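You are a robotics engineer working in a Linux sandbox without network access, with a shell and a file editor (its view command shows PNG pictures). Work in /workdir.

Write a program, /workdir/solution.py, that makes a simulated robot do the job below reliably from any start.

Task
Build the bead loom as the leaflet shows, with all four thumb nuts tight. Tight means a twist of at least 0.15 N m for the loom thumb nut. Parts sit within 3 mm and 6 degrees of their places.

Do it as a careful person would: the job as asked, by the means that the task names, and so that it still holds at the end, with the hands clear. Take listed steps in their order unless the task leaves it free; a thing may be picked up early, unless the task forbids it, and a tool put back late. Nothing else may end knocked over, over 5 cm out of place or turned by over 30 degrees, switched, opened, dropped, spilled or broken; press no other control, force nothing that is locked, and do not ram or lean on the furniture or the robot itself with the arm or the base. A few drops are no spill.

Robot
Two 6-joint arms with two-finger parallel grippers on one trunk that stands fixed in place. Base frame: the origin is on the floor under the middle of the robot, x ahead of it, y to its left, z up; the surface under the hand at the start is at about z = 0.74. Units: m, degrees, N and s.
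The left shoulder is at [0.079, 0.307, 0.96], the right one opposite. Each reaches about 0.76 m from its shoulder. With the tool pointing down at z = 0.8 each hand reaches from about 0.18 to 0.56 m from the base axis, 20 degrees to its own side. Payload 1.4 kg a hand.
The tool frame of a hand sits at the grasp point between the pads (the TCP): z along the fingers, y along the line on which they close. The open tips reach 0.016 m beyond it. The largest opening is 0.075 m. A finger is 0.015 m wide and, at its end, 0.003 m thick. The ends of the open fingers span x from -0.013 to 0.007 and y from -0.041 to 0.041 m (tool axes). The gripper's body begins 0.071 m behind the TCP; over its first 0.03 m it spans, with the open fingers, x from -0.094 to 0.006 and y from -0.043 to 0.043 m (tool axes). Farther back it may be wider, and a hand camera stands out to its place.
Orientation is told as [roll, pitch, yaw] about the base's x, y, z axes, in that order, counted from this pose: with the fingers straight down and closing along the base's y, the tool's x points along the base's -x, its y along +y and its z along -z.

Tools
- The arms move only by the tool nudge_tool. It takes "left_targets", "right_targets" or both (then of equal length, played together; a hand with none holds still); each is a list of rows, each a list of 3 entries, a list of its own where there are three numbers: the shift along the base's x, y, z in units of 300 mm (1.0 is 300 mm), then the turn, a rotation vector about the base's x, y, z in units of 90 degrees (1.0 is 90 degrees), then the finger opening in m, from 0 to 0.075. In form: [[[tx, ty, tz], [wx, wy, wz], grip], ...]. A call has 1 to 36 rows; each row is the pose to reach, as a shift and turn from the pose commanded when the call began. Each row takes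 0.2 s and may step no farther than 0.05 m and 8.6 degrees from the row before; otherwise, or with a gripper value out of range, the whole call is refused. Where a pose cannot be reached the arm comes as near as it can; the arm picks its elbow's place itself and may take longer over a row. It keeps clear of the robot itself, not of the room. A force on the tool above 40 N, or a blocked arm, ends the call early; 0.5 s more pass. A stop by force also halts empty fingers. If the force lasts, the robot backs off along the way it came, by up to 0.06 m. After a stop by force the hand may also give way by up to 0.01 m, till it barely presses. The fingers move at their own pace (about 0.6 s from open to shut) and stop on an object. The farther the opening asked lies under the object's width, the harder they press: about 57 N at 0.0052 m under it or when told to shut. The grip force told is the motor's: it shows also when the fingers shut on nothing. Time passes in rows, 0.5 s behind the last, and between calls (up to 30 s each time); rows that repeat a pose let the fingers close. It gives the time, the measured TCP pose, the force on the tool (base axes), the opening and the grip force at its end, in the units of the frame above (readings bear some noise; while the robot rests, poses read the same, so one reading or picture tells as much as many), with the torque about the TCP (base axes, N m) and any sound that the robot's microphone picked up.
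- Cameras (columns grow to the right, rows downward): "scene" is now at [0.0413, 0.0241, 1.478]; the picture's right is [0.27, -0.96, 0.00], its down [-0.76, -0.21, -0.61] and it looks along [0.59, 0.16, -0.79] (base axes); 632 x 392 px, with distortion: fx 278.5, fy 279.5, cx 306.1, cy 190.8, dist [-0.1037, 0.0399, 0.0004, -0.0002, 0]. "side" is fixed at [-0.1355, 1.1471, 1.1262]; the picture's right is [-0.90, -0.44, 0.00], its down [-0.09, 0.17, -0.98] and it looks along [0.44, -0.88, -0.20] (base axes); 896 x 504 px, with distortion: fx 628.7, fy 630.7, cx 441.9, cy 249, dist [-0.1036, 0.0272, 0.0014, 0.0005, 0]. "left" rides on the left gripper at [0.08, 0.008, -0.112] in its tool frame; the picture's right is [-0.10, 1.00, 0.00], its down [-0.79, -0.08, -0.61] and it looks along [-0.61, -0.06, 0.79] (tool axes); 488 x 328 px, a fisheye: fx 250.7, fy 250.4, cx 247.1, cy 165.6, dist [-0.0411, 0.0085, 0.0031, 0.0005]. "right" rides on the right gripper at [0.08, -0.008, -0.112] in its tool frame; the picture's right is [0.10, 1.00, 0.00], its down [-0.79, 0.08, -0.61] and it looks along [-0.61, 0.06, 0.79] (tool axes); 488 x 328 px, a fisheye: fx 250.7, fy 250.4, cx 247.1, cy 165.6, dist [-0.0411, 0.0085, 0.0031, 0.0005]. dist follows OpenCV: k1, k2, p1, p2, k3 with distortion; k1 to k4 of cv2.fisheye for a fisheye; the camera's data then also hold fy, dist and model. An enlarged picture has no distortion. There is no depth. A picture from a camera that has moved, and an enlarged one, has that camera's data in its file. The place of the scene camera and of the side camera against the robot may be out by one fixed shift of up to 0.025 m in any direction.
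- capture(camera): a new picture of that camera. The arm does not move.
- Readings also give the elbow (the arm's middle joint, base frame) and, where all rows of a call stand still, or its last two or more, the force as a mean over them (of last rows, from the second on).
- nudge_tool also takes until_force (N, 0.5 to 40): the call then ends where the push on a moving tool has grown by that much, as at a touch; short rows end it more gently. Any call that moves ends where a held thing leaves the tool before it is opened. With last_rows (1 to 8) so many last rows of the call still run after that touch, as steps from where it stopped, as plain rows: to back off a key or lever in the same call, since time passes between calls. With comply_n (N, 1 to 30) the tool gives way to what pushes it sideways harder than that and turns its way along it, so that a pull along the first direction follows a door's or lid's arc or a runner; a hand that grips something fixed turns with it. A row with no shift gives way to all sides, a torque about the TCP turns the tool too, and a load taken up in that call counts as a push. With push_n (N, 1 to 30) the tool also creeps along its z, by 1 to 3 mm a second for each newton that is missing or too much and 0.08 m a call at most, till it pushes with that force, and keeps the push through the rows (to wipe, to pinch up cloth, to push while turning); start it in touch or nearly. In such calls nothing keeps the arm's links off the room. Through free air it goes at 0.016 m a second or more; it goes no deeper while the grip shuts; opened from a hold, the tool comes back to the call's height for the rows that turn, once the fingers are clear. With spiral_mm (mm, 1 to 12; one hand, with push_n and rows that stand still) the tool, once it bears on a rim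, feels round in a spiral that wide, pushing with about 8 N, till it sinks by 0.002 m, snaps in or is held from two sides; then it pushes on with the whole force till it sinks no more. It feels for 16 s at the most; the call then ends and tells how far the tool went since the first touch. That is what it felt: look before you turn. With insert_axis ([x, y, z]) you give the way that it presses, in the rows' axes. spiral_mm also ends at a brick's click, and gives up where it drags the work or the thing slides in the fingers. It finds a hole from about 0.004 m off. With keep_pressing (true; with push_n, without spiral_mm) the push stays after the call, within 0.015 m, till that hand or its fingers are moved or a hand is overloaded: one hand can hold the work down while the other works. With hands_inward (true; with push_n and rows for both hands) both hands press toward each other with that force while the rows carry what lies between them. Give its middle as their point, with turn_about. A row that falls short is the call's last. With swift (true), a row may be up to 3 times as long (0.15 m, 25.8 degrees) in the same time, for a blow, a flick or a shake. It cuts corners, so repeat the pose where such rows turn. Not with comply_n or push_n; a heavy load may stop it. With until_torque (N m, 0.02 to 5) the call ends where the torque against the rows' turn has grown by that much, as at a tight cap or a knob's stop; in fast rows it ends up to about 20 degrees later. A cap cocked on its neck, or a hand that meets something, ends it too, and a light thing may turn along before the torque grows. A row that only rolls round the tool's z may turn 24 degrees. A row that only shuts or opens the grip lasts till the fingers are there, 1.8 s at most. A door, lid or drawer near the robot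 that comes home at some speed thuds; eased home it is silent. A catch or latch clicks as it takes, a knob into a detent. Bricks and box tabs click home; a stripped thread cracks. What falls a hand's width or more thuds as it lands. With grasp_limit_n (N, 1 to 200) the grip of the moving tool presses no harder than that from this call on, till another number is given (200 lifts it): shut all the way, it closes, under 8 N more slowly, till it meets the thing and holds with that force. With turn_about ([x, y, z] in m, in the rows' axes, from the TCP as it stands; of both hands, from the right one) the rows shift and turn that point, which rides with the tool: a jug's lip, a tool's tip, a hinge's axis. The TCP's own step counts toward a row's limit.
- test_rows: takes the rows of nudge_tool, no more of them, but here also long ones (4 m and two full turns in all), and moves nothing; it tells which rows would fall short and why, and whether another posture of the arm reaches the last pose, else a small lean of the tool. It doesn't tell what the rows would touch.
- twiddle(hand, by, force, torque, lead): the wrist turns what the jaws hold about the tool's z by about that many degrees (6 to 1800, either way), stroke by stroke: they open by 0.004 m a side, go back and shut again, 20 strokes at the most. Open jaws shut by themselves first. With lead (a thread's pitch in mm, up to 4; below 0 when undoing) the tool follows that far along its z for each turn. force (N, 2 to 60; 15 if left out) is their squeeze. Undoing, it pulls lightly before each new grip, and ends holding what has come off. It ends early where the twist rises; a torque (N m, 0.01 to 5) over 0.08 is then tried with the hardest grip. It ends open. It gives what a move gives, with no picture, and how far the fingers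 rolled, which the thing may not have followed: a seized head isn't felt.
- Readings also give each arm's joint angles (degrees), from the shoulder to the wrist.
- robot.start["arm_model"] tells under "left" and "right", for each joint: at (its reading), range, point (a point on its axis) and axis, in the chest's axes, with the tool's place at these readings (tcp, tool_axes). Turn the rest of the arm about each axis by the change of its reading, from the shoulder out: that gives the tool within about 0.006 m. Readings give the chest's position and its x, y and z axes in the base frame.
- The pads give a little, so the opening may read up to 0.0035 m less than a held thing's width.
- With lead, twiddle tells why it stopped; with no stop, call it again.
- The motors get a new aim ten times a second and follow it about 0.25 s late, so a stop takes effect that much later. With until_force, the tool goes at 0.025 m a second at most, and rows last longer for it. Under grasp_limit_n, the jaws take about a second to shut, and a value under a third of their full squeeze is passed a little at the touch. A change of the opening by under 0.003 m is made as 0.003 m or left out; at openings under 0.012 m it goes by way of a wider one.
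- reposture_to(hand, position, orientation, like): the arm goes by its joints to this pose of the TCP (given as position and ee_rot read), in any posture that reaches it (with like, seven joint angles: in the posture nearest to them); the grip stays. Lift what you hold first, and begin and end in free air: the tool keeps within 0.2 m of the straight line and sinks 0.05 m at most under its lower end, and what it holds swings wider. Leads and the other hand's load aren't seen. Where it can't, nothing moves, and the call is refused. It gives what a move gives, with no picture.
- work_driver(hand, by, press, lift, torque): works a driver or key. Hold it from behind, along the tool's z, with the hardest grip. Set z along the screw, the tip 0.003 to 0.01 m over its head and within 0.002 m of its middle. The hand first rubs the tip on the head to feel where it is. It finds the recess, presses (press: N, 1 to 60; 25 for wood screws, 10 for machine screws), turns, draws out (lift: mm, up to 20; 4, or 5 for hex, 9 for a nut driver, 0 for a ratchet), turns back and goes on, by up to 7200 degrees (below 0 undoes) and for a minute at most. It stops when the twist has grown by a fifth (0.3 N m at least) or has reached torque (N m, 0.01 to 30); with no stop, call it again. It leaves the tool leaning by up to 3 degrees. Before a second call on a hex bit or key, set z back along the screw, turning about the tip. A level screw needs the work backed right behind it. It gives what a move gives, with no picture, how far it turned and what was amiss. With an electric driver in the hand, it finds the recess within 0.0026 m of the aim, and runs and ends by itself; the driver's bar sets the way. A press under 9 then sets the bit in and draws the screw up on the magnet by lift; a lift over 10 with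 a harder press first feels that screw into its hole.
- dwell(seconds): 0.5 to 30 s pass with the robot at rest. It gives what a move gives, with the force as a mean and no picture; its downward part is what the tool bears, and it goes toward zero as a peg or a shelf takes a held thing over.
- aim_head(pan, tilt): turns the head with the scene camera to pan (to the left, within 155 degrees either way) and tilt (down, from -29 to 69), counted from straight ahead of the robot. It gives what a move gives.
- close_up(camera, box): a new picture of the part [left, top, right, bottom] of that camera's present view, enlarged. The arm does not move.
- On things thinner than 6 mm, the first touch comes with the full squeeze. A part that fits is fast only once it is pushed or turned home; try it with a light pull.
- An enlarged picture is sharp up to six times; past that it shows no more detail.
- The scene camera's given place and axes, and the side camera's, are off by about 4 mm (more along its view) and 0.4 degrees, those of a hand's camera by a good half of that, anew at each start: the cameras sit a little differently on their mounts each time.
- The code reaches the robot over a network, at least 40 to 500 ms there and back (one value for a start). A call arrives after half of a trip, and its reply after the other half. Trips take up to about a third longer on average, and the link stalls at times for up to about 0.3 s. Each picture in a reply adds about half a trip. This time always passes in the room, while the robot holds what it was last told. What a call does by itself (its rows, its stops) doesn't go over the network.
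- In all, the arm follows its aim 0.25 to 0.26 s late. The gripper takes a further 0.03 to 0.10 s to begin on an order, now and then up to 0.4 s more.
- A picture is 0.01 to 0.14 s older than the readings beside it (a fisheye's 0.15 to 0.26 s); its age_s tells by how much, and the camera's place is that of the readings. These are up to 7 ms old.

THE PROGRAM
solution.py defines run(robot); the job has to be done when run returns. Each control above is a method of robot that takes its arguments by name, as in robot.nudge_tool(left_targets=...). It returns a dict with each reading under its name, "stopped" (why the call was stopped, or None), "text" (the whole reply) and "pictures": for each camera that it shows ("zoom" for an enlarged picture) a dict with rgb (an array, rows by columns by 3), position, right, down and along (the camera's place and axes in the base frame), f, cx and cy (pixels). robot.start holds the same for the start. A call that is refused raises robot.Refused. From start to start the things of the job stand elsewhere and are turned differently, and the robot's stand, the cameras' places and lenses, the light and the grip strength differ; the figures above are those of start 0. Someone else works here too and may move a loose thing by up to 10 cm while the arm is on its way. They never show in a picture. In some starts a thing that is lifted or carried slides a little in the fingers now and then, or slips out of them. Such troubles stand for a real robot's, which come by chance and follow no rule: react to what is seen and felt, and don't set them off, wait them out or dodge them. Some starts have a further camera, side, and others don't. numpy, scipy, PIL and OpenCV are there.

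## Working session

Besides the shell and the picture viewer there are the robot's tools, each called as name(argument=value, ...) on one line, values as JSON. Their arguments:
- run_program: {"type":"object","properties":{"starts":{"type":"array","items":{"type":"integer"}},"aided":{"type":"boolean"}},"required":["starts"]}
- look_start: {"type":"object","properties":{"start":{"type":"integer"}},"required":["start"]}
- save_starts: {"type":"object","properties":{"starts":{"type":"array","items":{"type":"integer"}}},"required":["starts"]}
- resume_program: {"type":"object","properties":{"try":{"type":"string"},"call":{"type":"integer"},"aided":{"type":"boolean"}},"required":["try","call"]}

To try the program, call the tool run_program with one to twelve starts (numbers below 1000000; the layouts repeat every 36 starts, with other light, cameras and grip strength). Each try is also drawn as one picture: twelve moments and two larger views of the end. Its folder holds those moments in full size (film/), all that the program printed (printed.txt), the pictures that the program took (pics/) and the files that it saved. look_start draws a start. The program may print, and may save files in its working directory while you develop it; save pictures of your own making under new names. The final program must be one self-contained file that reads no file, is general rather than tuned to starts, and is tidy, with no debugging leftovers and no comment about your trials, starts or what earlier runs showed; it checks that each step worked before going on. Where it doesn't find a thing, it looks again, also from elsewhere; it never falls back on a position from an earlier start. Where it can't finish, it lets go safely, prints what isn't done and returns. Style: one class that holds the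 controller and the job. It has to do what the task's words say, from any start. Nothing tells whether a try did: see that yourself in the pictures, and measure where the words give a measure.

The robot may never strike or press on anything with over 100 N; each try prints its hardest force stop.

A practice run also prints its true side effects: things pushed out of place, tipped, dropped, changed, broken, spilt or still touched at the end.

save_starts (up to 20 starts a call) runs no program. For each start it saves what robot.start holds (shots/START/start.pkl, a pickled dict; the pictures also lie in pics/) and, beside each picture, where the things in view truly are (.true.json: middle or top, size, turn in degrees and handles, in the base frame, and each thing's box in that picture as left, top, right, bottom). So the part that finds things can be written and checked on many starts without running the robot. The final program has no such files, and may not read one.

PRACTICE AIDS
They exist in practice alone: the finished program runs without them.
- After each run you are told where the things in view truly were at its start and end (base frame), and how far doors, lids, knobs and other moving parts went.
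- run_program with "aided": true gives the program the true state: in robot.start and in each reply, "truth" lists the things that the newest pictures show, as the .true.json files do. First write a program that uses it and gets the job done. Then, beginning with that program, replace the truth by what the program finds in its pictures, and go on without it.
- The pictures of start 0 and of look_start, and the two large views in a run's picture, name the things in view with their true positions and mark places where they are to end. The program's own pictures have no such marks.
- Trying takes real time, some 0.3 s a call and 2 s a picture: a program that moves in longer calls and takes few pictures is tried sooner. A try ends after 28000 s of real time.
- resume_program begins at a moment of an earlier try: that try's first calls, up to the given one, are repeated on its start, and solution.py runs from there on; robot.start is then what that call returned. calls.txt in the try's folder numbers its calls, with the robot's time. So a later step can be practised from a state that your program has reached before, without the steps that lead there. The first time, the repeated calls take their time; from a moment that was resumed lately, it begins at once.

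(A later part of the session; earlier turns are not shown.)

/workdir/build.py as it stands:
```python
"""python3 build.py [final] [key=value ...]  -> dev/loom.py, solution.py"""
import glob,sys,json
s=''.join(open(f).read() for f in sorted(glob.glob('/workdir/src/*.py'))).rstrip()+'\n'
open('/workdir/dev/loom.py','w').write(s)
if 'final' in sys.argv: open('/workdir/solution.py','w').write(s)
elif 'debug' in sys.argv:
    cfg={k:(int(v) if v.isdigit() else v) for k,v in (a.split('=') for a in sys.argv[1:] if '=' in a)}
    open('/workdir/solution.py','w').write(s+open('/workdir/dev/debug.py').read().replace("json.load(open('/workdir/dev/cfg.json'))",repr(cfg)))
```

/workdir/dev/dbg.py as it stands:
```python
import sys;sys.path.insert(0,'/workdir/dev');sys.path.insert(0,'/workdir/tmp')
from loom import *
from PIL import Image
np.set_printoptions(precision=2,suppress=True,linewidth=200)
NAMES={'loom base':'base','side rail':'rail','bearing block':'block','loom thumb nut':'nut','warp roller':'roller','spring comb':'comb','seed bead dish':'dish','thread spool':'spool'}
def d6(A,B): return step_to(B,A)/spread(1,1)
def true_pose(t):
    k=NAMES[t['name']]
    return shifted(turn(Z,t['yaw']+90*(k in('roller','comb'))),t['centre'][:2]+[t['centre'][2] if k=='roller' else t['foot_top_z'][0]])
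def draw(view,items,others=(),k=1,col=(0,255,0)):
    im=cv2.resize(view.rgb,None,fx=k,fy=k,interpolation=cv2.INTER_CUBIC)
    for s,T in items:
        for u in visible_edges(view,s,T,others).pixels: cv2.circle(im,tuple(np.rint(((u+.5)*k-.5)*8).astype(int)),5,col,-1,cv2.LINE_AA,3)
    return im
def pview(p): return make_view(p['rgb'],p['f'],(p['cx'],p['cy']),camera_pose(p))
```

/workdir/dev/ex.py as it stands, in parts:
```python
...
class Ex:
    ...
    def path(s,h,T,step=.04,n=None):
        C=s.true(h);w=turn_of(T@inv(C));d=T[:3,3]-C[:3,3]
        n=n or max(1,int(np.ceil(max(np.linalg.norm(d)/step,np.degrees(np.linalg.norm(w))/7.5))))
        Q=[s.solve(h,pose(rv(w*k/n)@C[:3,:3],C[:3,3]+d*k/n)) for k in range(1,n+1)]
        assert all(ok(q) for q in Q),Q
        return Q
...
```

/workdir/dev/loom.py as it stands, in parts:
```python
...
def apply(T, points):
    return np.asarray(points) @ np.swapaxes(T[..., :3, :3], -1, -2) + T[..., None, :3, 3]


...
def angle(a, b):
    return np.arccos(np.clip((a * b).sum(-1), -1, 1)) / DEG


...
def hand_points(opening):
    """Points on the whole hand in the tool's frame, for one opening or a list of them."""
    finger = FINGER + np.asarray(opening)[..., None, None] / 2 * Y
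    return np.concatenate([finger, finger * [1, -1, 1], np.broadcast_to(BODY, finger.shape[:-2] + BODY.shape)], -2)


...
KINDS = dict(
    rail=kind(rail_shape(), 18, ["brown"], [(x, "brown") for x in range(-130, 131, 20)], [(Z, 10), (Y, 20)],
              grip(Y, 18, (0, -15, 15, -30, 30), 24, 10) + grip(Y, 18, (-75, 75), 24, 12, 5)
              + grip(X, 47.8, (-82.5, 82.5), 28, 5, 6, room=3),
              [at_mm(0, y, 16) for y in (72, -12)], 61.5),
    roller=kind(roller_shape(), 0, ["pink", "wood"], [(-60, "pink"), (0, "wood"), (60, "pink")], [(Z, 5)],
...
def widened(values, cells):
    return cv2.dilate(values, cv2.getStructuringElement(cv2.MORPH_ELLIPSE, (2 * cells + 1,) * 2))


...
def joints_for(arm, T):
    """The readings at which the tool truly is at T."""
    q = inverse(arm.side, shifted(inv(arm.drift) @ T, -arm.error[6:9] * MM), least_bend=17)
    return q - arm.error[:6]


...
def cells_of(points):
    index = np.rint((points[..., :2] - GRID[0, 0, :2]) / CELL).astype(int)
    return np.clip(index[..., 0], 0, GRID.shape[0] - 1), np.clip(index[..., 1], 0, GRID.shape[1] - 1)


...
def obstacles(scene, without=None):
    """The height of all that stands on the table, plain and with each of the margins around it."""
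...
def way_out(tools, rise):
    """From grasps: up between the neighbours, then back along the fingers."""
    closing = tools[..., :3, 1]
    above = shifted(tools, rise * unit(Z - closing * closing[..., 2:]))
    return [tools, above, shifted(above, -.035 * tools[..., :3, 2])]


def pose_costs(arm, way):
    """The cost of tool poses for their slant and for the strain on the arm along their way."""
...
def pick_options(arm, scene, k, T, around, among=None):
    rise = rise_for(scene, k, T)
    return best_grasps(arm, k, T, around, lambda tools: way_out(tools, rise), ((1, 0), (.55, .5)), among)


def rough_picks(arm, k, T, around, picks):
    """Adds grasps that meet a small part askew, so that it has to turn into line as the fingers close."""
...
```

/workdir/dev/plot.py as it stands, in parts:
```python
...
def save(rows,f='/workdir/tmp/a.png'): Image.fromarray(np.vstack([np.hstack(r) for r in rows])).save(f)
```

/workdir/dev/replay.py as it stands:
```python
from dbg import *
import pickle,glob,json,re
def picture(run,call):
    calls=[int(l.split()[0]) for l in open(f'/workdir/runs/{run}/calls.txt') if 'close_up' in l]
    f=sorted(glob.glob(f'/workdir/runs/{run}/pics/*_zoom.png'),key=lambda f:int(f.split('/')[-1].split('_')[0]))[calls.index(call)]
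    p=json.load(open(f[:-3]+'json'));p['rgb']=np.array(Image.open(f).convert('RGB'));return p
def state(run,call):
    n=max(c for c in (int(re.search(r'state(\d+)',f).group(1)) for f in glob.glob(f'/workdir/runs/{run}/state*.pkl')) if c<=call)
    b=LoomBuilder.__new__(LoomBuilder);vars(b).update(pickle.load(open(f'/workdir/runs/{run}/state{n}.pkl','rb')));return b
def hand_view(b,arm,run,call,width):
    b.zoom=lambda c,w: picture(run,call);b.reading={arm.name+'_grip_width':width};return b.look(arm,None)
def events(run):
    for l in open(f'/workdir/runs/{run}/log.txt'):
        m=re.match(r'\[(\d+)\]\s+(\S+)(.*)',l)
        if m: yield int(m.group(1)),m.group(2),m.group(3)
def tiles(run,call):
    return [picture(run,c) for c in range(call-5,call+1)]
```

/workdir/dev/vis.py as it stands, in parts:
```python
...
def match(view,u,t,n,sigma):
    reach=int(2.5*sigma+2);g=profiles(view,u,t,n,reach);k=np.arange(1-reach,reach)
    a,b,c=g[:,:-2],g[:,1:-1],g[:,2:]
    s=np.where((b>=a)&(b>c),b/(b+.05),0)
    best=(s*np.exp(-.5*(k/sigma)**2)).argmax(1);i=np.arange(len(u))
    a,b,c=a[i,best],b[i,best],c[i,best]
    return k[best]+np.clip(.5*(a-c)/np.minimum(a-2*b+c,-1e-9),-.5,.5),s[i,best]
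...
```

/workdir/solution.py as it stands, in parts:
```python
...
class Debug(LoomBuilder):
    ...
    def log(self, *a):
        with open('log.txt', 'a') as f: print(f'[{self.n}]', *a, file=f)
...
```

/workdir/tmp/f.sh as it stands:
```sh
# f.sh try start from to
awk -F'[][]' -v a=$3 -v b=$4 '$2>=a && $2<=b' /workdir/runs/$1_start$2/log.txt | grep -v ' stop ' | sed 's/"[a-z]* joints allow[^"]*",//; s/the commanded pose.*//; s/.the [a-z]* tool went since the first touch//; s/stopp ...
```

View /workdir/tmp/o.png

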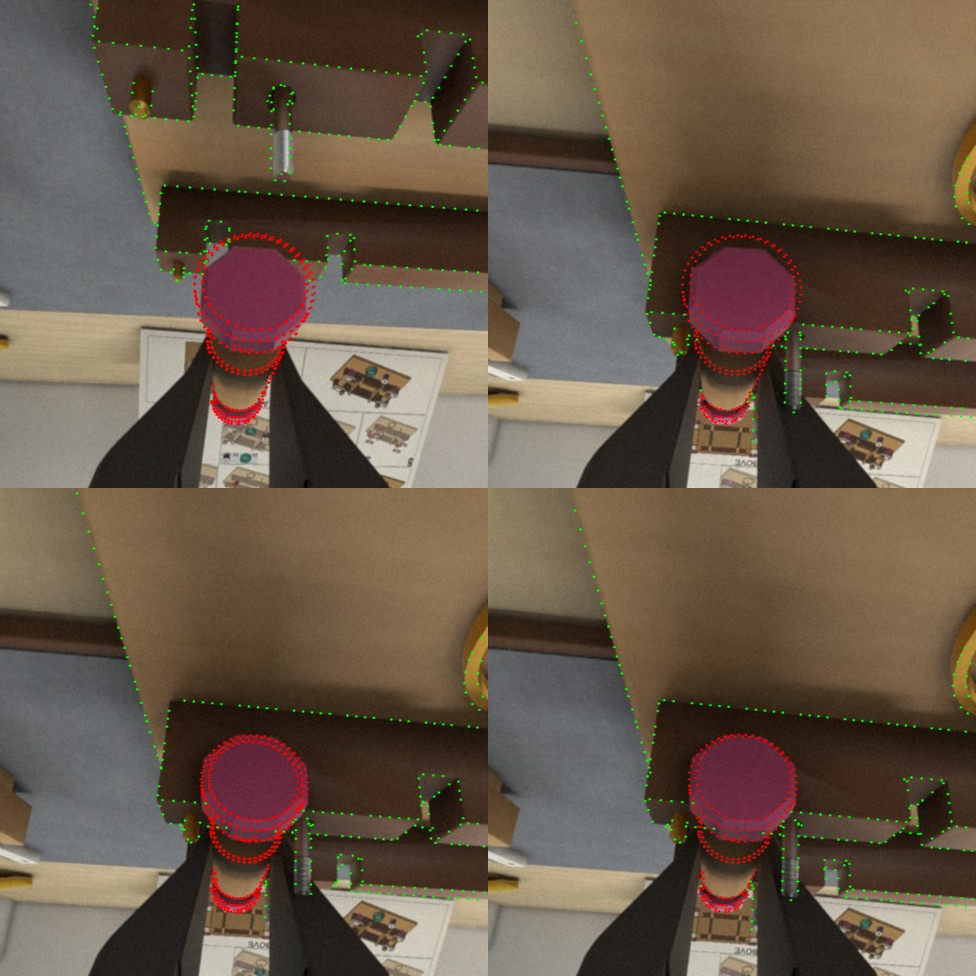

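```bash
cd /workdir && cat > tmp/u3.py <<'E'
import re,glob,numpy as np,collections
np.set_printoptions(precision=1,suppress=True,linewidth=200)
nums=lambda s:np.array([float(x) for x in re.findall(r'-?\d+\.?\d*',s)])
R=[]
for d in sorted(glob.glob('runs/029_start*')+glob.glob('runs/03[23]_start*')):
    L=open(d+'/log.txt').read().split('\n'); cur=None
    for l in L:
        m=re.match(r'\[(\d+)\] CARRY (\w+) \[([^\]]*)\] -> (\d) (\w+) cost (\S+) tilt (\d+) grasp \[([^\]]*)\] q \[([^\]]*)\] \[([^\]]*)\]',l)
        if m: cur=(d[5:]+'@'+m.group(1),m.group(2),m.group(5),nums(m.group(10)))
        m=re.match(r'\[\d+\]\s+settle \d \[([^\]]*)\]',l)
        if m: st=nums(m.group(1))
        m=re.match(r'\[\d+\]\s+dip (\d+) (\w+) (\S+) \[([^\]]*)\]',l)
        if m and cur:
            i=int(m.group(1)); spot=1.5*np.cbrt(i)*np.array([np.cos(np.radians(137.5*i)),np.sin(np.radians(137.5*i))])
            R.append(dict(id=cur[0],kind=cur[1],side=1 if cur[2]=='left' else -1,q=cur[3],i=i,on=m.group(2)=='ON',before=spot+st[:2],after=nums(m.group(4)),spot=spot))
import pickle;pickle.dump(R,open('tmp/dips2.pkl','wb'))
for lo,hi in((30,55),(55,65),(65,80),(80,100),(100,170)):
  for on in(0,1):
    r=[x for x in R if lo<=x['q'][2]<hi and x['on']==on]
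    if r:
        d=np.array([(x['after']-x['before'])*[1,x['side']] for x in r]);e=np.array([(x['before']-x['spot'])*[1,x['side']] for x in r])
        print(lo,hi,'ON' if on else 'in',len(r),'drift',d.mean(0),d.std(0),'settle',e.mean(0),e.std(0))
G=collections.defaultdict(list)
for x in R:G[x['id']].append(x)
for k,g in G.items():
    if len(g)>5:
        d=np.array([x['after']-x['before'] for x in g if x['on']]);e=np.array([x['after']-x['before'] for x in g if not x['on']])
        print(k,g[0]['kind'],g[0]['q'],len(d),d.mean(0) if len(d) else '',d.std(0) if len(d) else '','| in',len(e),e.mean(0) if len(e) else '', 'at',g[-1]['before'])
ok=np.array([g[-1]['before']*[1,g[-1]['side']] for g in G.values() if not g[-1]['on'] and len(g)>1]);print(len(ok),ok.mean(0),ok.std(0))
E
python3 tmp/u3.py | cut -c1-220
```

```text
30 55 in 46 drift [0. 0.] [0.8 0.7] settle [-0.2  0.1] [0.8 0.8]
30 55 ON 48 drift [ 0.8 -0.4] [0.9 0.8] settle [ 0.  -0.1] [0.7 0.7]
55 65 in 200 drift [-0.2 -0.1] [0.9 0.6] settle [0.1 0.1] [0.6 0.5]
55 65 ON 102 drift [ 0.2 -0.4] [0.9 0.6] settle [-0.1 -0. ] [0.9 1.3]
65 80 in 164 drift [-0.1 -0.2] [0.7 0.6] settle [-0.1  0.2] [0.8 0.6]
65 80 ON 56 drift [-0.4 -0.1] [1.  0.8] settle [0.2 0.1] [1.  0.8]
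80 100 in 84 drift [-0.2 -0.1] [0.8 0.6] settle [0.1 0.1] [0.6 0.5]
80 100 ON 49 drift [ 0.1 -0.2] [1.1 0.6] settle [-0.1  0. ] [0.7 0.6]
100 170 in 68 drift [-0.2 -0. ] [0.9 0.6] settle [-0.2  0.1] [1.1 0.7]
100 170 ON 84 drift [ 0.6 -0.6] [1.  0.8] settle [-0.2  0.1] [1.2 0.7]
029_start10@375 block [-46.  62.  48.  50. -16. -38.] 7 [0.1 0.4] [0.6 1.2] | in 1 [0.2 1.1] at [-1.  -2.8]
029_start11@577 nut [-19.  55.  58.  65.  -6.  96.] 15 [ 0.2 -0.3] [0.7 0.5] | in 1 [-2.   0.1] at [-0.6 -3.2]
029_start14@423 nut [-17.  52.  62.  63.  -3.  93.] 16 [ 0.3 -0.7] [0.9 0.3] | in 0  at [-1.3 -4.4]
029_start14@606 nut [ 19.  56.  57.  65.   5. -95.] 0   | in 11 [0.  0.3] at [ 1.8 -3.5]
029_start14@875 nut [-26.  45.  76.  57.  -3.  11.] 7 [-1.5  0.6] [1.1 0.4] | in 9 [-0.9  0.2] at [-2.7 -0.6]
029_start19@678 nut [ -9.  50.  83.  61. -36.  63.] 5 [-0.4 -0.1] [0.6 0.1] | in 1 [-0.7  0.2] at [ 1.8 -1.4]
032_start23@502 nut [-17.  53.  62.  64.  -6.  96.] 6 [ 0.5 -0.3] [0.6 0.3] | in 1 [ 1.3 -1. ] at [-1.2  2.6]
032_start25@329 block [-16.  41.  85.  42. -26. -72.] 16 [0.3 0. ] [1.1 0.5] | in 0  at [ 0.  -4.3]
032_start25@484 block [-19.  25. 112.  28. -30. -68.] 11 [ 0.3 -0.3] [0.6 0.4] | in 1 [ 0.3 -0.7] at [0.2 3.1]
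032_start39@266 block [ 25.  27. 107.  35.  18.  63.] 15 [0.6 0.3] [0.7 0.5] | in 1 [1.1 1.1] at [-0.3 -3.6]
032_start39@790 dish [-29.  61.  57.  45.   5.  13.] 9 [ 0.9 -0.4] [0.9 0.7] | in 7 [ 0.7 -0.4] at [-0.6 -3.8]
032_start45@144 rail [41. 58. 59. 58.  7. 48.] 16 [-0.4  0.4] [0.6 0.7] | in 0  at [-0.7 -3.3]
032_start45@425 block [ 24.  53.  62.  53.  -7. -24.] 0   | in 6 [0.4 0.3] at [ 2.5 -2. ]
032_start47@171 rail [-40.  52.  70.  46. -11. -46.] 6 [-1.2 -0.3] [0.9 0.8] | in 1 [-1.2 -0.9] at [-0.6  2.8]
033_start38@63 rail [-24.  64.  51.  49. -32. -65.] 16 [ 1.7 -0.4] [0.6 0.7] | in 0  at [-0.7 -2.9]
033_start38@546 block [-21.  32. 101.  36. -23. -68.] 6 [ 0.8 -0.1] [0.5 0.6] | in 1 [ 1.2 -0.5] at [-1.4  3.2]
033_start42@147 rail [31. 62. 53. 52. 19. 56.] 9 [0.1 0.6] [0.5 0.3] | in 1 [1.3 1.4] at [-2.8  1.4]
033_start44@307 block [-31.  30. 114. -10.  21.  23.] 16 [ 1.  -1.3] [0.8 0.6] | in 0  at [-0.8 -3.6]
033_start59@153 roller [ 32.  30. 116.  -3. -18. -23.] 6 [0.7 0.5] [1.5 1. ] | in 10 [-0.8 -0.2] at [-0.9 -4.1]
109 [-0.5  0.4] [1.4 1.6]
```

```bash
cd /workdir && export OMP_NUM_THREADS=1 OPENBLAS_NUM_THREADS=1 && python3 build.py && cat > tmp/u4.py <<'E'
import sys;sys.path.insert(0,'dev')
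from replay import *
import loom,time
for call in (307,403,485):
    b=state('033_start44',call);S=b.scene
    for p in S.parts:
        if p.kind=='block' and p.place is None:
            k=KINDS['block'];ar=obstacles(S,p)
            for a in b.arms:
                pk=pick_options(a,S,k,p.T,ar);n=np.isfinite(pk.costs).sum();c=pk.costs.min()
                if np.sign(p.T[1,3])==a.side:
                    rough_picks(a,k,p.T,ar,pk)
                    print(call,p.T[:3,3]*1000,a.name,n,c,'rough',np.isfinite(pk.costs).sum(),pk.costs.min(),k.size,len(a.mishaps))
E
python3 tmp/u4.py
```

```text
307 [741.38 240.34 740.54] left 10 1.3281547427395832 rough 10 1.3281547427395832 0.028940672072362107 0
307 [ 723.96 -347.6   749.23] right 34 0.555398404436245 rough 58 0.555398404436245 0.028940672072362107 0
307 [659.15 395.94 749.13] left 46 0.18877728132754124 rough 258 0.18877728132754124 0.028940672072362107 0
403 [ 723.96 -347.6   749.23] right 34 0.555398404436245 rough 58 0.555398404436245 0.028940672072362107 0
403 [659.15 395.94 749.13] left 46 0.18877728132754126 rough 258 0.18877728132754126 0.028940672072362107 1
403 [735.74 240.51 740.01] left 0 inf rough 0 inf 0.028940672072362107 1
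485 [735.74 240.51 740.01] left 0 inf rough 0 inf 0.028940672072362107 1
485 [ 805.   -385.81  739.98] right 0 inf rough 0 inf 0.028940672072362107 1
```

```bash
cd /workdir && export OMP_NUM_THREADS=1 OPENBLAS_NUM_THREADS=1 && cat > tmp/u4.py <<'E'
import sys;sys.path.insert(0,'dev')
from replay import *
import loom,time
np.set_printoptions(precision=1,suppress=True,linewidth=200)
for call in (307,485):
    b=state('033_start44',call);S=b.scene;a=b.arms[0];k=KINDS['block'];g=k.grasps
    p=max((p for p in S.parts if p.kind=='block' and p.place is None and p.T[1,3]>0),key=lambda p:p.T[0,3])
    ar=obstacles(S,p);print(p.T[:3,3]*1000,Rotation.from_matrix(p.T[:3,:3]).as_euler('xyz',degrees=True),S.board[:3,3])
    tools=((p.T@k.same)[:,None]@g.tools).reshape(-1,4,4);way=way_out(tools,.02);c=pose_costs(a,way)
    rows=[]
    for j in np.flatnonzero(np.isfinite(c)):
        i=j%len(g.tools);pts=apply(tools[j],hand_points(g.widths[i]+1.1*g.rooms[i]))
        gaps=[pts[:,2]-h[cells_of(pts)] for h in (ar.heights,ar.widened[0])]
        rows.append((-gaps[1].min(),round(g.widths[i]*1000),round(float(angle(tools[j][:3,2],-Z))),round(c[j]+g.costs[i],1),round(gaps[0].min()*1000,1),round(gaps[1].min()*1000,1),hand_points(.05)[gaps[1].argmin()]*1000,joints_for(a,tools[j]).round()))
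    for r in sorted(rows,key=lambda r:r[0])[:12]:print(r[1:])
E
python3 tmp/u4.py
```

```text
[741.4 240.3 740.5] [ 0.2  0.7 82.8] [ 0.6 -0.   0.8]
(54, 45, np.float64(2.6), np.float64(4.9), np.float64(4.9), array([  6., -25.,   4.]), array([-6., 73., 48., 11., -3., -0.]))
(54, 50, np.float64(2.7), np.float64(3.5), np.float64(3.5), array([  6., -25.,   4.]), array([-6., 69., 59., -1., -3., -0.]))
(54, 45, np.float64(2.3), np.float64(3.6), np.float64(3.5), array([  6., -25.,   4.]), array([-6., 73., 47., 12., -3., -0.]))
(54, 45, np.float64(3.4), np.float64(6.0), np.float64(2.4), array([  6., -25.,   9.]), array([-6., 72., 49., 11., -3., -0.]))
(54, 50, np.float64(2.4), np.float64(2.3), np.float64(2.3), array([  6., -25.,   4.]), array([-6., 69., 59., -1., -3., -0.]))
(54, 45, np.float64(2.2), np.float64(2.4), np.float64(2.1), array([  6., -25.,   4.]), array([-6., 74., 46., 12., -3., -0.]))
(54, 45, np.float64(2.3), np.float64(1.6), np.float64(1.6), array([  6., -25.,   4.]), array([-6., 73., 48., 11., -3., -0.]))
(54, 45, np.float64(2.3), np.float64(1.6), np.float64(1.6), array([  6., -25.,   4.]), array([-6., 73., 48., 11., -3., -0.]))
(54, 50, np.float64(3.5), np.float64(4.5), np.float64(1.3), array([  6., -25.,   9.]), array([-6., 68., 60., -2., -3., -0.]))
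(54, 50, np.float64(2.2), np.float64(2.1), np.float64(1.0), array([  6., -25.,   4.]), array([-6., 70., 58., -1., -3., -0.]))
(54, 45, np.float64(1.5), np.float64(0.6), np.float64(0.5), array([  6., -25.,   4.]), array([-6., 74., 47., 11., -3., -0.]))
(54, 45, np.float64(1.5), np.float64(0.6), np.float64(0.5), array([  6., -25.,   4.]), array([-6., 74., 47., 11., -3., -0.]))
[735.7 240.5 740. ] [-0.1 -0.  81.8] [ 0.6 -0.   0.8]
(54, 40, np.float64(5.1), np.float64(-0.5), np.float64(-3.2), array([  6. , -28. ,  16.5]), array([-6., 76., 39., 22., -3., -1.]))
(54, 40, np.float64(4.2), np.float64(-3.2), np.float64(-3.2), array([  6. , -28.5,  13. ]), array([-6., 77., 37., 23., -3., -1.]))
(54, 45, np.float64(4.7), np.float64(-1.4), np.float64(-3.9), array([  6. , -28. ,  16.5]), array([-6., 70., 54.,  8., -3., -1.]))
(54, 45, np.float64(3.7), np.float64(-1.0), np.float64(-3.9), array([  6. , -28.5,  13. ]), array([-6., 71., 52.,  8., -3., -1.]))
(54, 40, np.float64(4.4), np.float64(-1.6), np.float64(-4.3), array([  6. , -28. ,  16.5]), array([-6., 76., 38., 22., -3., -1.]))
(54, 50, np.float64(4.8), np.float64(-2.3), np.float64(-4.5), array([  6. , -28. ,  16.5]), array([-6., 67., 64., -4., -3., -1.]))
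(54, 50, np.float64(3.7), np.float64(-2.0), np.float64(-4.5), array([  6. , -28.5,  13. ]), array([-6., 68., 63., -4., -3., -1.]))
(54, 40, np.float64(4.3), np.float64(-1.6), np.float64(-4.7), array([  6. , -28.5,  13. ]), array([-6., 78., 35., 23., -3., -1.]))
(54, 45, np.float64(4.0), np.float64(-2.4), np.float64(-4.9), array([  6. , -28. ,  16.5]), array([-6., 70., 53.,  8., -3., -1.]))
(54, 45, np.float64(3.5), np.float64(-2.4), np.float64(-5.3), array([  6. , -28.5,  13. ]), array([-6., 72., 51.,  9., -3., -1.]))
(54, 50, np.float64(4.0), np.float64(-3.2), np.float64(-5.5), array([  6. , -28. ,  16.5]), array([-6., 67., 63., -4., -3., -1.]))
(54, 50, np.float64(3.6), np.float64(-3.2), np.float64(-5.8), array([  6. , -28.5,  13. ]), array([-6., 68., 62., -3., -3., -1.]))
```

```bash
cd /workdir && python3 tmp/lg.py 033 50 61 54 77 36 38 42 49 52 59 | sed 's/<[0-9]* held[^>]*>//g' | fold -w 240 | head -70
```

```text
== 36 t=1562: spo~R <44 near s0.06 2 2 0 0 -0 1> !!44 the spool does not lie as it was seen!! {51 gone [(spool)] new [spool[382 -67.  750. ]m1.00]} spo~R rai0R rai1L <122 near s0.56 1 2 -1 2 0 0> rol0L rol1R com1R com0L blo1R blo0L <273 wor
ld s0.55 1 6 -3 1 -0 0> blo3R blo2L <320 world s0.56 0 4 -1 -0 -0 0> nut1R[-3] T1#14 nut0L[-0]x T0#15 nut2L[-0] T2#14 nut3R[-5][-1] T3#14 dis0L[-1] spo0R
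== 38 t=2031: rai0Lxxxxxxxxxxxxxxxx !!147 the rail does not go into its place!! rai0R rai1L rol0L <214 world s0.52 -0 4 -2 -0 0 0> rol1Rxx  com1R com~L(c11) <344 world s0.57 -5 1 0 -0 1 -0> <350 world s0.0 0 0 0 0 0 0> <351 world s0.0 0 0 0
 0 0 0> !!351 the hand camera does not show what is expected!! {366 gone [(comb)] new [comb[295 336 758]m0.86]} com~R(c12) <368 world s0.48 -0 3 6 1 0 -0> com~R(c5) com0Rxxx! blo0L <460 near s0.1 1 1 0 0 0 -0> !!460 the block does not lie a
s it was seen!! {467 gone [(block)] new [block[465.  358 750]m0.92]} blo0L    blo1R blo3R blo2Lxxxxxx nut0L[+0] T0#14 nut1R[-2] T1#16 nut3R [-1]  T3#14 nut2L <916 world s0.57 -2 4 -1 1 -0 -0> !!916 the nut does not lie as it was seen!! nut2
L[-2] T2#13 dis0L[-1] spo0R
== 42 t=1809: spo~R <44 near s0.08 0 2 -0 -0 -0 -0> !!44 the spool does not lie as it was seen!! {51 gone [(spool)] new [spool[469 -53 750]m1.00]} spo~R nut~L dis~L rai0L <140 stop  {} stopped in row 3 (left hand): the held thing left the t
ool; > !!140 the rail left the fingers!! {147 new [rail[573 258.  750]m0.99]} rai0R xxxxxxxxx rai1L rol0Lx rol1R com1R com0L! blo0L blo1R blo2L(c4) blo3R(c6)   nut0L[-3][-3] T0#14 nut1R[-2] T1 !!587 the fingers met something on their way to
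 a nut!! T1#14 nut2L[-0] T2#14 nut3R[-0]x T3#14 dis0L [-2] spo0R
== 49 t=1549: nut~L spo~R rai0L rai1R rol1R rol0L com0L com1R blo0L blo1R blo2L blo3Rxx  nut0L[+1] T0#13 nut1R[-1] T1#13 nut3R[-0] T3#14 nut2L[+1] T2#14 dis0L[-4][-1] spo0R 
== 50 t=1496: spo~R nut~L <63 near s0.38 -0 -0 -0 -0 0 -4> !!63 the nut does not lie as it was seen!! {70 gone [(nut)] new [nut[387  79 740. ]m0.92]} nut~L rai0L rai1R rol1R rol0L com0L com1R blo1R blo0L blo2L blo3R <384 stop  {} stopped in
 row 4 (right hand): the held thing left the tool;> !!384 the block left the fingers!! {391 new [block[ 663 -390  750]m0.98]} blo3R  nut0L [-2]   T0#13 nut1R[-4][-4] T1#15 nut3R[-1] T3#13 nut2L[-1] T2#13 dis0L[-1] spo0R
== 52 t=1570: spo~R <44 near s0.06 0 -0 -0 -0 -0 -1> !!44 the spool does not lie as it was seen!! {51 gone [(spool)] new [spool[391 -56 750. ]m1.01]} spo~L rai0R rai1Lxxx rol1R rol0L com1R com0L blo1R blo0L blo2Lxx blo~R(c6) blo3R nut1R[-0]
 T1#13 nut0L [-8][-0] x  T0#16 nut3R[-1] T3#13 nut2L[+0]x T2#13 dis0R [-4][-2]  spo0L
== 54 t=1469: spo~R dis~L rai1R <109 world s0.54 -1 5 2 1 -0 0> rai0L rol0R !!157 the fingers did not close on the roller as expected!! {166 gone [(roller)] new [roller[ 577 -169  764]m0.94]} rol0R rol1L com0R com1L blo2R blo3L blo0R blo1L(
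c3) xxx nut2R[-2]x T2#14 nut3L[-2] T3#13 nut0R[-1] T0#13 nut1L[-0] T1#13 dis0L [-0]  spo0R
== 59 t=1905: spo~R rai0R rai1L rol0L rol1R <155 world s0.51 5 -0 -1 -0 -0 -0>  <169 world s0.51 -18 -10 -16 -1 3 0> <171 world s0.52 17 11 18 2 -3 -0>!!xxx!!!!!!!!xxx !!280 the roller does not go into its place!! {292 gone [(roller)] new [
roller[ 717 -273  765]m0.93]} rol1R(c4) <294 world s0.5 4 -1 -2 -0 -0 -0> x com1R com~L(c11) com~L(c4) <411 near s0.64 4 -6 -0 0 -0 -11> com0L blo1R blo0L blo3R blo2L  nut1R[-2] T1#14 nut0L <646 near s0.05 1 -0 0 0 -0 1> !!646 the nut does 
not lie as it was seen!! {653 gone [(nut)] new [nut[490 326 750. ]m0.94]} nut0L[-1] T0#14 nut3R[-3] T3#13 nut2L[-1]x T2#14 dis0L[-2] spo0R
== 61 t=1714: dis~L spo~R {102 gone [(dish)] new [dish[475 300 750. ]m0.88]} rai1L rai0Rxxxx rol1L rol~R(c5) rol0R com1L com0R blo2R blo3L  blo0R blo1L nut3L[-2] T3#13 nut2R[-1] T2#14 nut0R[-1] T0#13 nut1L[-2] T1#13 dis0L[-1] spo0R xx
== 77 t=1794: dis~L spo~R rai1L rai0R rol0R(c4) rol~L(c5) rol1L com1L com0Rx blo2R blo3Lxxx blo0Lx blo1R(c5) <375 world s0.51 -2 1 5 0 -0 -0>x nut3L[+0]x T3#14 nut2R[-1]xx T2#15 nut0R[+0]   T0#13 nut~L(c10) <753 world s0.56 -0 1 4 1 1 -0> {
771 gone [(nut)] new [nut[455 300 760]m0.79]} nut~L(c6) nut1L[-3] T1#14 dis0L[-1] spo0R
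```

```bash
cd /workdir && bash tmp/f.sh 033 38 342 412 190 | grep -v settle | head -40; echo; bash tmp/f.sh 033 55 262 268 190; echo;  bash tmp/f.sh 033 54 150 158 190; echo; bash tmp/f.sh 033 42 572 600 190 | head -30
```

```text
[342] SURVEY t 614 15 base [427.2 18.3 750.1] [-0.1 0. -88.6] gone [] new []
[342] CARRY comb [287.9 345.1 746.4] -> [439.3 434.8 794. ] left cost 11.3 tilt 30 grasp [-51. 13.3 21. ] q [45. 36. 128. 33. -23. 50.] [-1. 23. 122. 11. 57. 61.]
[344] world s0.57 n280 [-4.7 1. 0.2 -0.2 0.7 -0. ]
[344] near s0.57 n152 [0. -0.1 -0.4 -0. 0.1 0. ]
[346] feel -0.9 [-0.3 -1.3 -0.9 -0.1 0. -0.1] [-1.0, 1.2, 1.6]
[347] shut [0.0249]
[350] held s0.52 n156 [0.6 -0.2 0.4 0.2 0.1 0. ]
[350] world s0.00 n0 [0. 0. 0. 0. 0. 0.]
[351] world s0.00 n0 [0. 0. 0. 0. 0. 0.]
[351] SETBACK RuntimeError('the hand camera does not show what is expected')
[357] feel 3.9 [4.9 -8. 5.2 -4.1 -1.1 1.3] [-1.4, 0.6, 3.7]
[366] SURVEY t 659 15 base [427.2 18.3 750.1] [-0.1 0. -88.6] gone [('comb', None)] new ['comb[295.9 336.8 758.6]m0.86']
[366] CARRY comb [295.9 336.8 758.6] -> [457.3 -210. 804. ] right cost 12.3 tilt 43 grasp [-56.8 -11.7 21. ] q [68. 63. 68. 7. 5. 38.] [34. 41. 101. 43. -50. 84.]
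[368] world s0.48 n224 [-0.3 2.6 6.1 0.6 0.3 -0.3]
[368] near s0.46 n98 [-0.1 1. 0.1 -0.1 -1.2 -0.3]
[372] feel 0.5 [0.4 0.4 0.7 -0. 0. 0. ] [-2.0, -2.0, 0.8]
[373] shut [0.0249]
[376] held s0.51 n49 [-1. -0.1 -0.1 0.3 -0.3 0.3]
[376] world s0.58 n309 [-2.1 -1.5 0.4 -0.6 -0.5 0.2]
[378] feel 1.8 [-0. -0.1 1.8 0.4 -0.1 0.1] [-0.4, 0.3, 0.7]
[387] SURVEY t 702 15 base [427.2 18.3 750.1] [-0.1 0. -88.6] gone [] new []
[387] CARRY comb [457.3 -210. 804. ] -> [380. -260. 750.] right cost 5.1 tilt 55 grasp [3.1 0. 31. ] q [2. 23. 142. -36. 23. 17.] [-18. 38. 119. 25. 34. -87.]
[389] world s0.51 n231 [-0.2 1.5 0.3 -0.1 0.3 0.2]
[389] near s0.65 n158 [1.2 1.3 -0.1 0. 0.2 0.7]
[391] feel -1.3 [0.8 0. -1.2 0.1 0.3 -0. ] [0.3, -0.3, 0.7]
[392] shut [0.011]
[395] held s0.48 n104 [0. -0. -0.2 -0.1 0.1 0.1]
[395] world s0.51 n327 [-3.1 0.7 -1.2 -0.2 0.6 -0. ]
[397] feel 0.3 [-0.3 0.8 0.3 0.2 -0.2 -0.2] [-1.4, 0.1, 1.0]
[406] SURVEY t 736 15 base [427.2 18.3 750.2] [-0.1 0. -88.6] gone [] new []
[406] CARRY comb [380. -260. 750.] -> 0 right cost 0.6 tilt 25 grasp [-4.5 0. 30.2] q [-1. 28. 119. 28. 24. 74.] [43. 62. 50. 49. -17. -39.]
[408] world s0.51 n208 [-1.5 0.6 -0.5 -0.4 0.2 -0.1]
[408] near s0.48 n146 [-0. 0.2 -0.1 0.3 0.3 0. ]
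[412] feel 1.9 [0.6 0. 1.9 -0.1 -0.4 -0. ] [-0.3, -0.7, 0.0]


[262] SURVEY t 410 16 base [431.9 1.8 749.9] [0.8 -0.3 -90.9] gone [] new []
[262] CARRY block [484.7 341.8 750. ] -> 0 left cost 0.2 tilt 0 grasp [1.5 0. -8.5] q [2. 48. 85. 45. 0. -54.] [-27. 53. 63. 61. 1. -65.]
[264] world s0.57 n254 [0.3 2.8 -0.4 0.3 0.1 -0.2]
[264] near s0.66 n94 [0.1 -0.1 -0.2 -0.2 -0.3 -0.3]
[265] settle 1 [-0.6 -0.6 -0. -0.2 0. -0.3]
[266] feel 1.2 [0.4 0.2 1.2 0.1 -0.2 0. ] [-0.4, 0.0, 1.3]
[266] settle 0 [0.4 0.2 1.2 0.1 -0.2 0. ]
[267] shut [0.0]
[267] SETBACK RuntimeError('the fingers did not close on the block as expected')


[152] SURVEY t 269 16 base [468.9 21.5 749. ] [-0.8 -0.1 91.4] gone [] new []
[152] CARRY roller [629.3 -221.6 764.6] -> 0 right cost 0.4 tilt 20 grasp [-3.6 0. 5.6] q [7. 67. 48. 41. -3. -2.] [30. 33. 105. 19. -10. -22.]
[154] world s0.42 n294 [-1.5 2.8 2.6 -0.9 0.6 -0.4]
[154] near s0.51 n243 [0.6 0. -1.9 0. 0.1 -0.1]
[155] settle 1 [0.6 0.2 -0.5 0.1 -0. 0.1]
[156] feel -0.4 [0.5 0.5 -0.4 0.1 0.3 0.1] [-0.5, 0.6, 0.7]
[156] settle 0 [0.5 0.5 -0.4 0.1 0.3 0.1]
[157] shut [0.0]
[157] SETBACK RuntimeError('the fingers did not close on the roller as expected')


[579] SURVEY t 1035 16 base [448.8 11.1 747.7] [1.5 0.2 -90.2] gone [] new []
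[579] TIGHTEN 1
[582] world s0.44 n245 [-0. -0.5 1.1 -0.1 0.2 0.1]
[584] world s0.49 n242 [-0.6 1.6 -0.2 0.1 -0.4 0. ]
[586] world s0.48 n179 [-0.9 0.2 0.3 -0.3 0.1 0.1]
[587] feel 4.0 [0.8 1. 3.9 0.2 -0.3 0.2] [0.1, 0.2, 0.7]
[587] SETBACK RuntimeError('the fingers met something on their way to a nut')
[595] SURVEY t 1065 16 base [448.9 11.1 747.7] [1.6 0.2 -90.1] gone [] new []
[595] TIGHTEN 1
[598] world s0.44 n241 [-0.3 -0.4 0.4 -0.1 0.3 0.1]
[600] world s0.48 n242 [0.2 0.9 0.4 0.1 -0.5 -0. ]
```

```bash
cd /workdir && python3 - <<'E'
from PIL import Image
import os
fs=['runs/033_start38/v0344.jpg','runs/033_start38/v0350.jpg','runs/033_start55/v0264.jpg','runs/033_start54/v0153.jpg']
import glob
print([f[-9:] for f in sorted(glob.glob('runs/033_start54/v01[45]*'))],[f[-9:] for f in sorted(glob.glob('runs/033_start42/v05[78]*'))])
fs[3]=sorted(glob.glob('runs/033_start54/v015*'))[0]
fs+=sorted(glob.glob('runs/033_start42/v058*'))[-1:]+['runs/033_start38/v0368.jpg']
ims=[Image.open(f) for f in fs]
w,h=488,488
o=Image.new('RGB',(w*3,h*2))
for i,im in enumerate(ims): o.paste(im,((i%3)*w,(i//3)*h))
o.save('tmp/o.png')
E
```

```text
['v0143.jpg', 'v0154.jpg'] ['v0570.jpg', 'v0582.jpg', 'v0584.jpg', 'v0586.jpg']
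```

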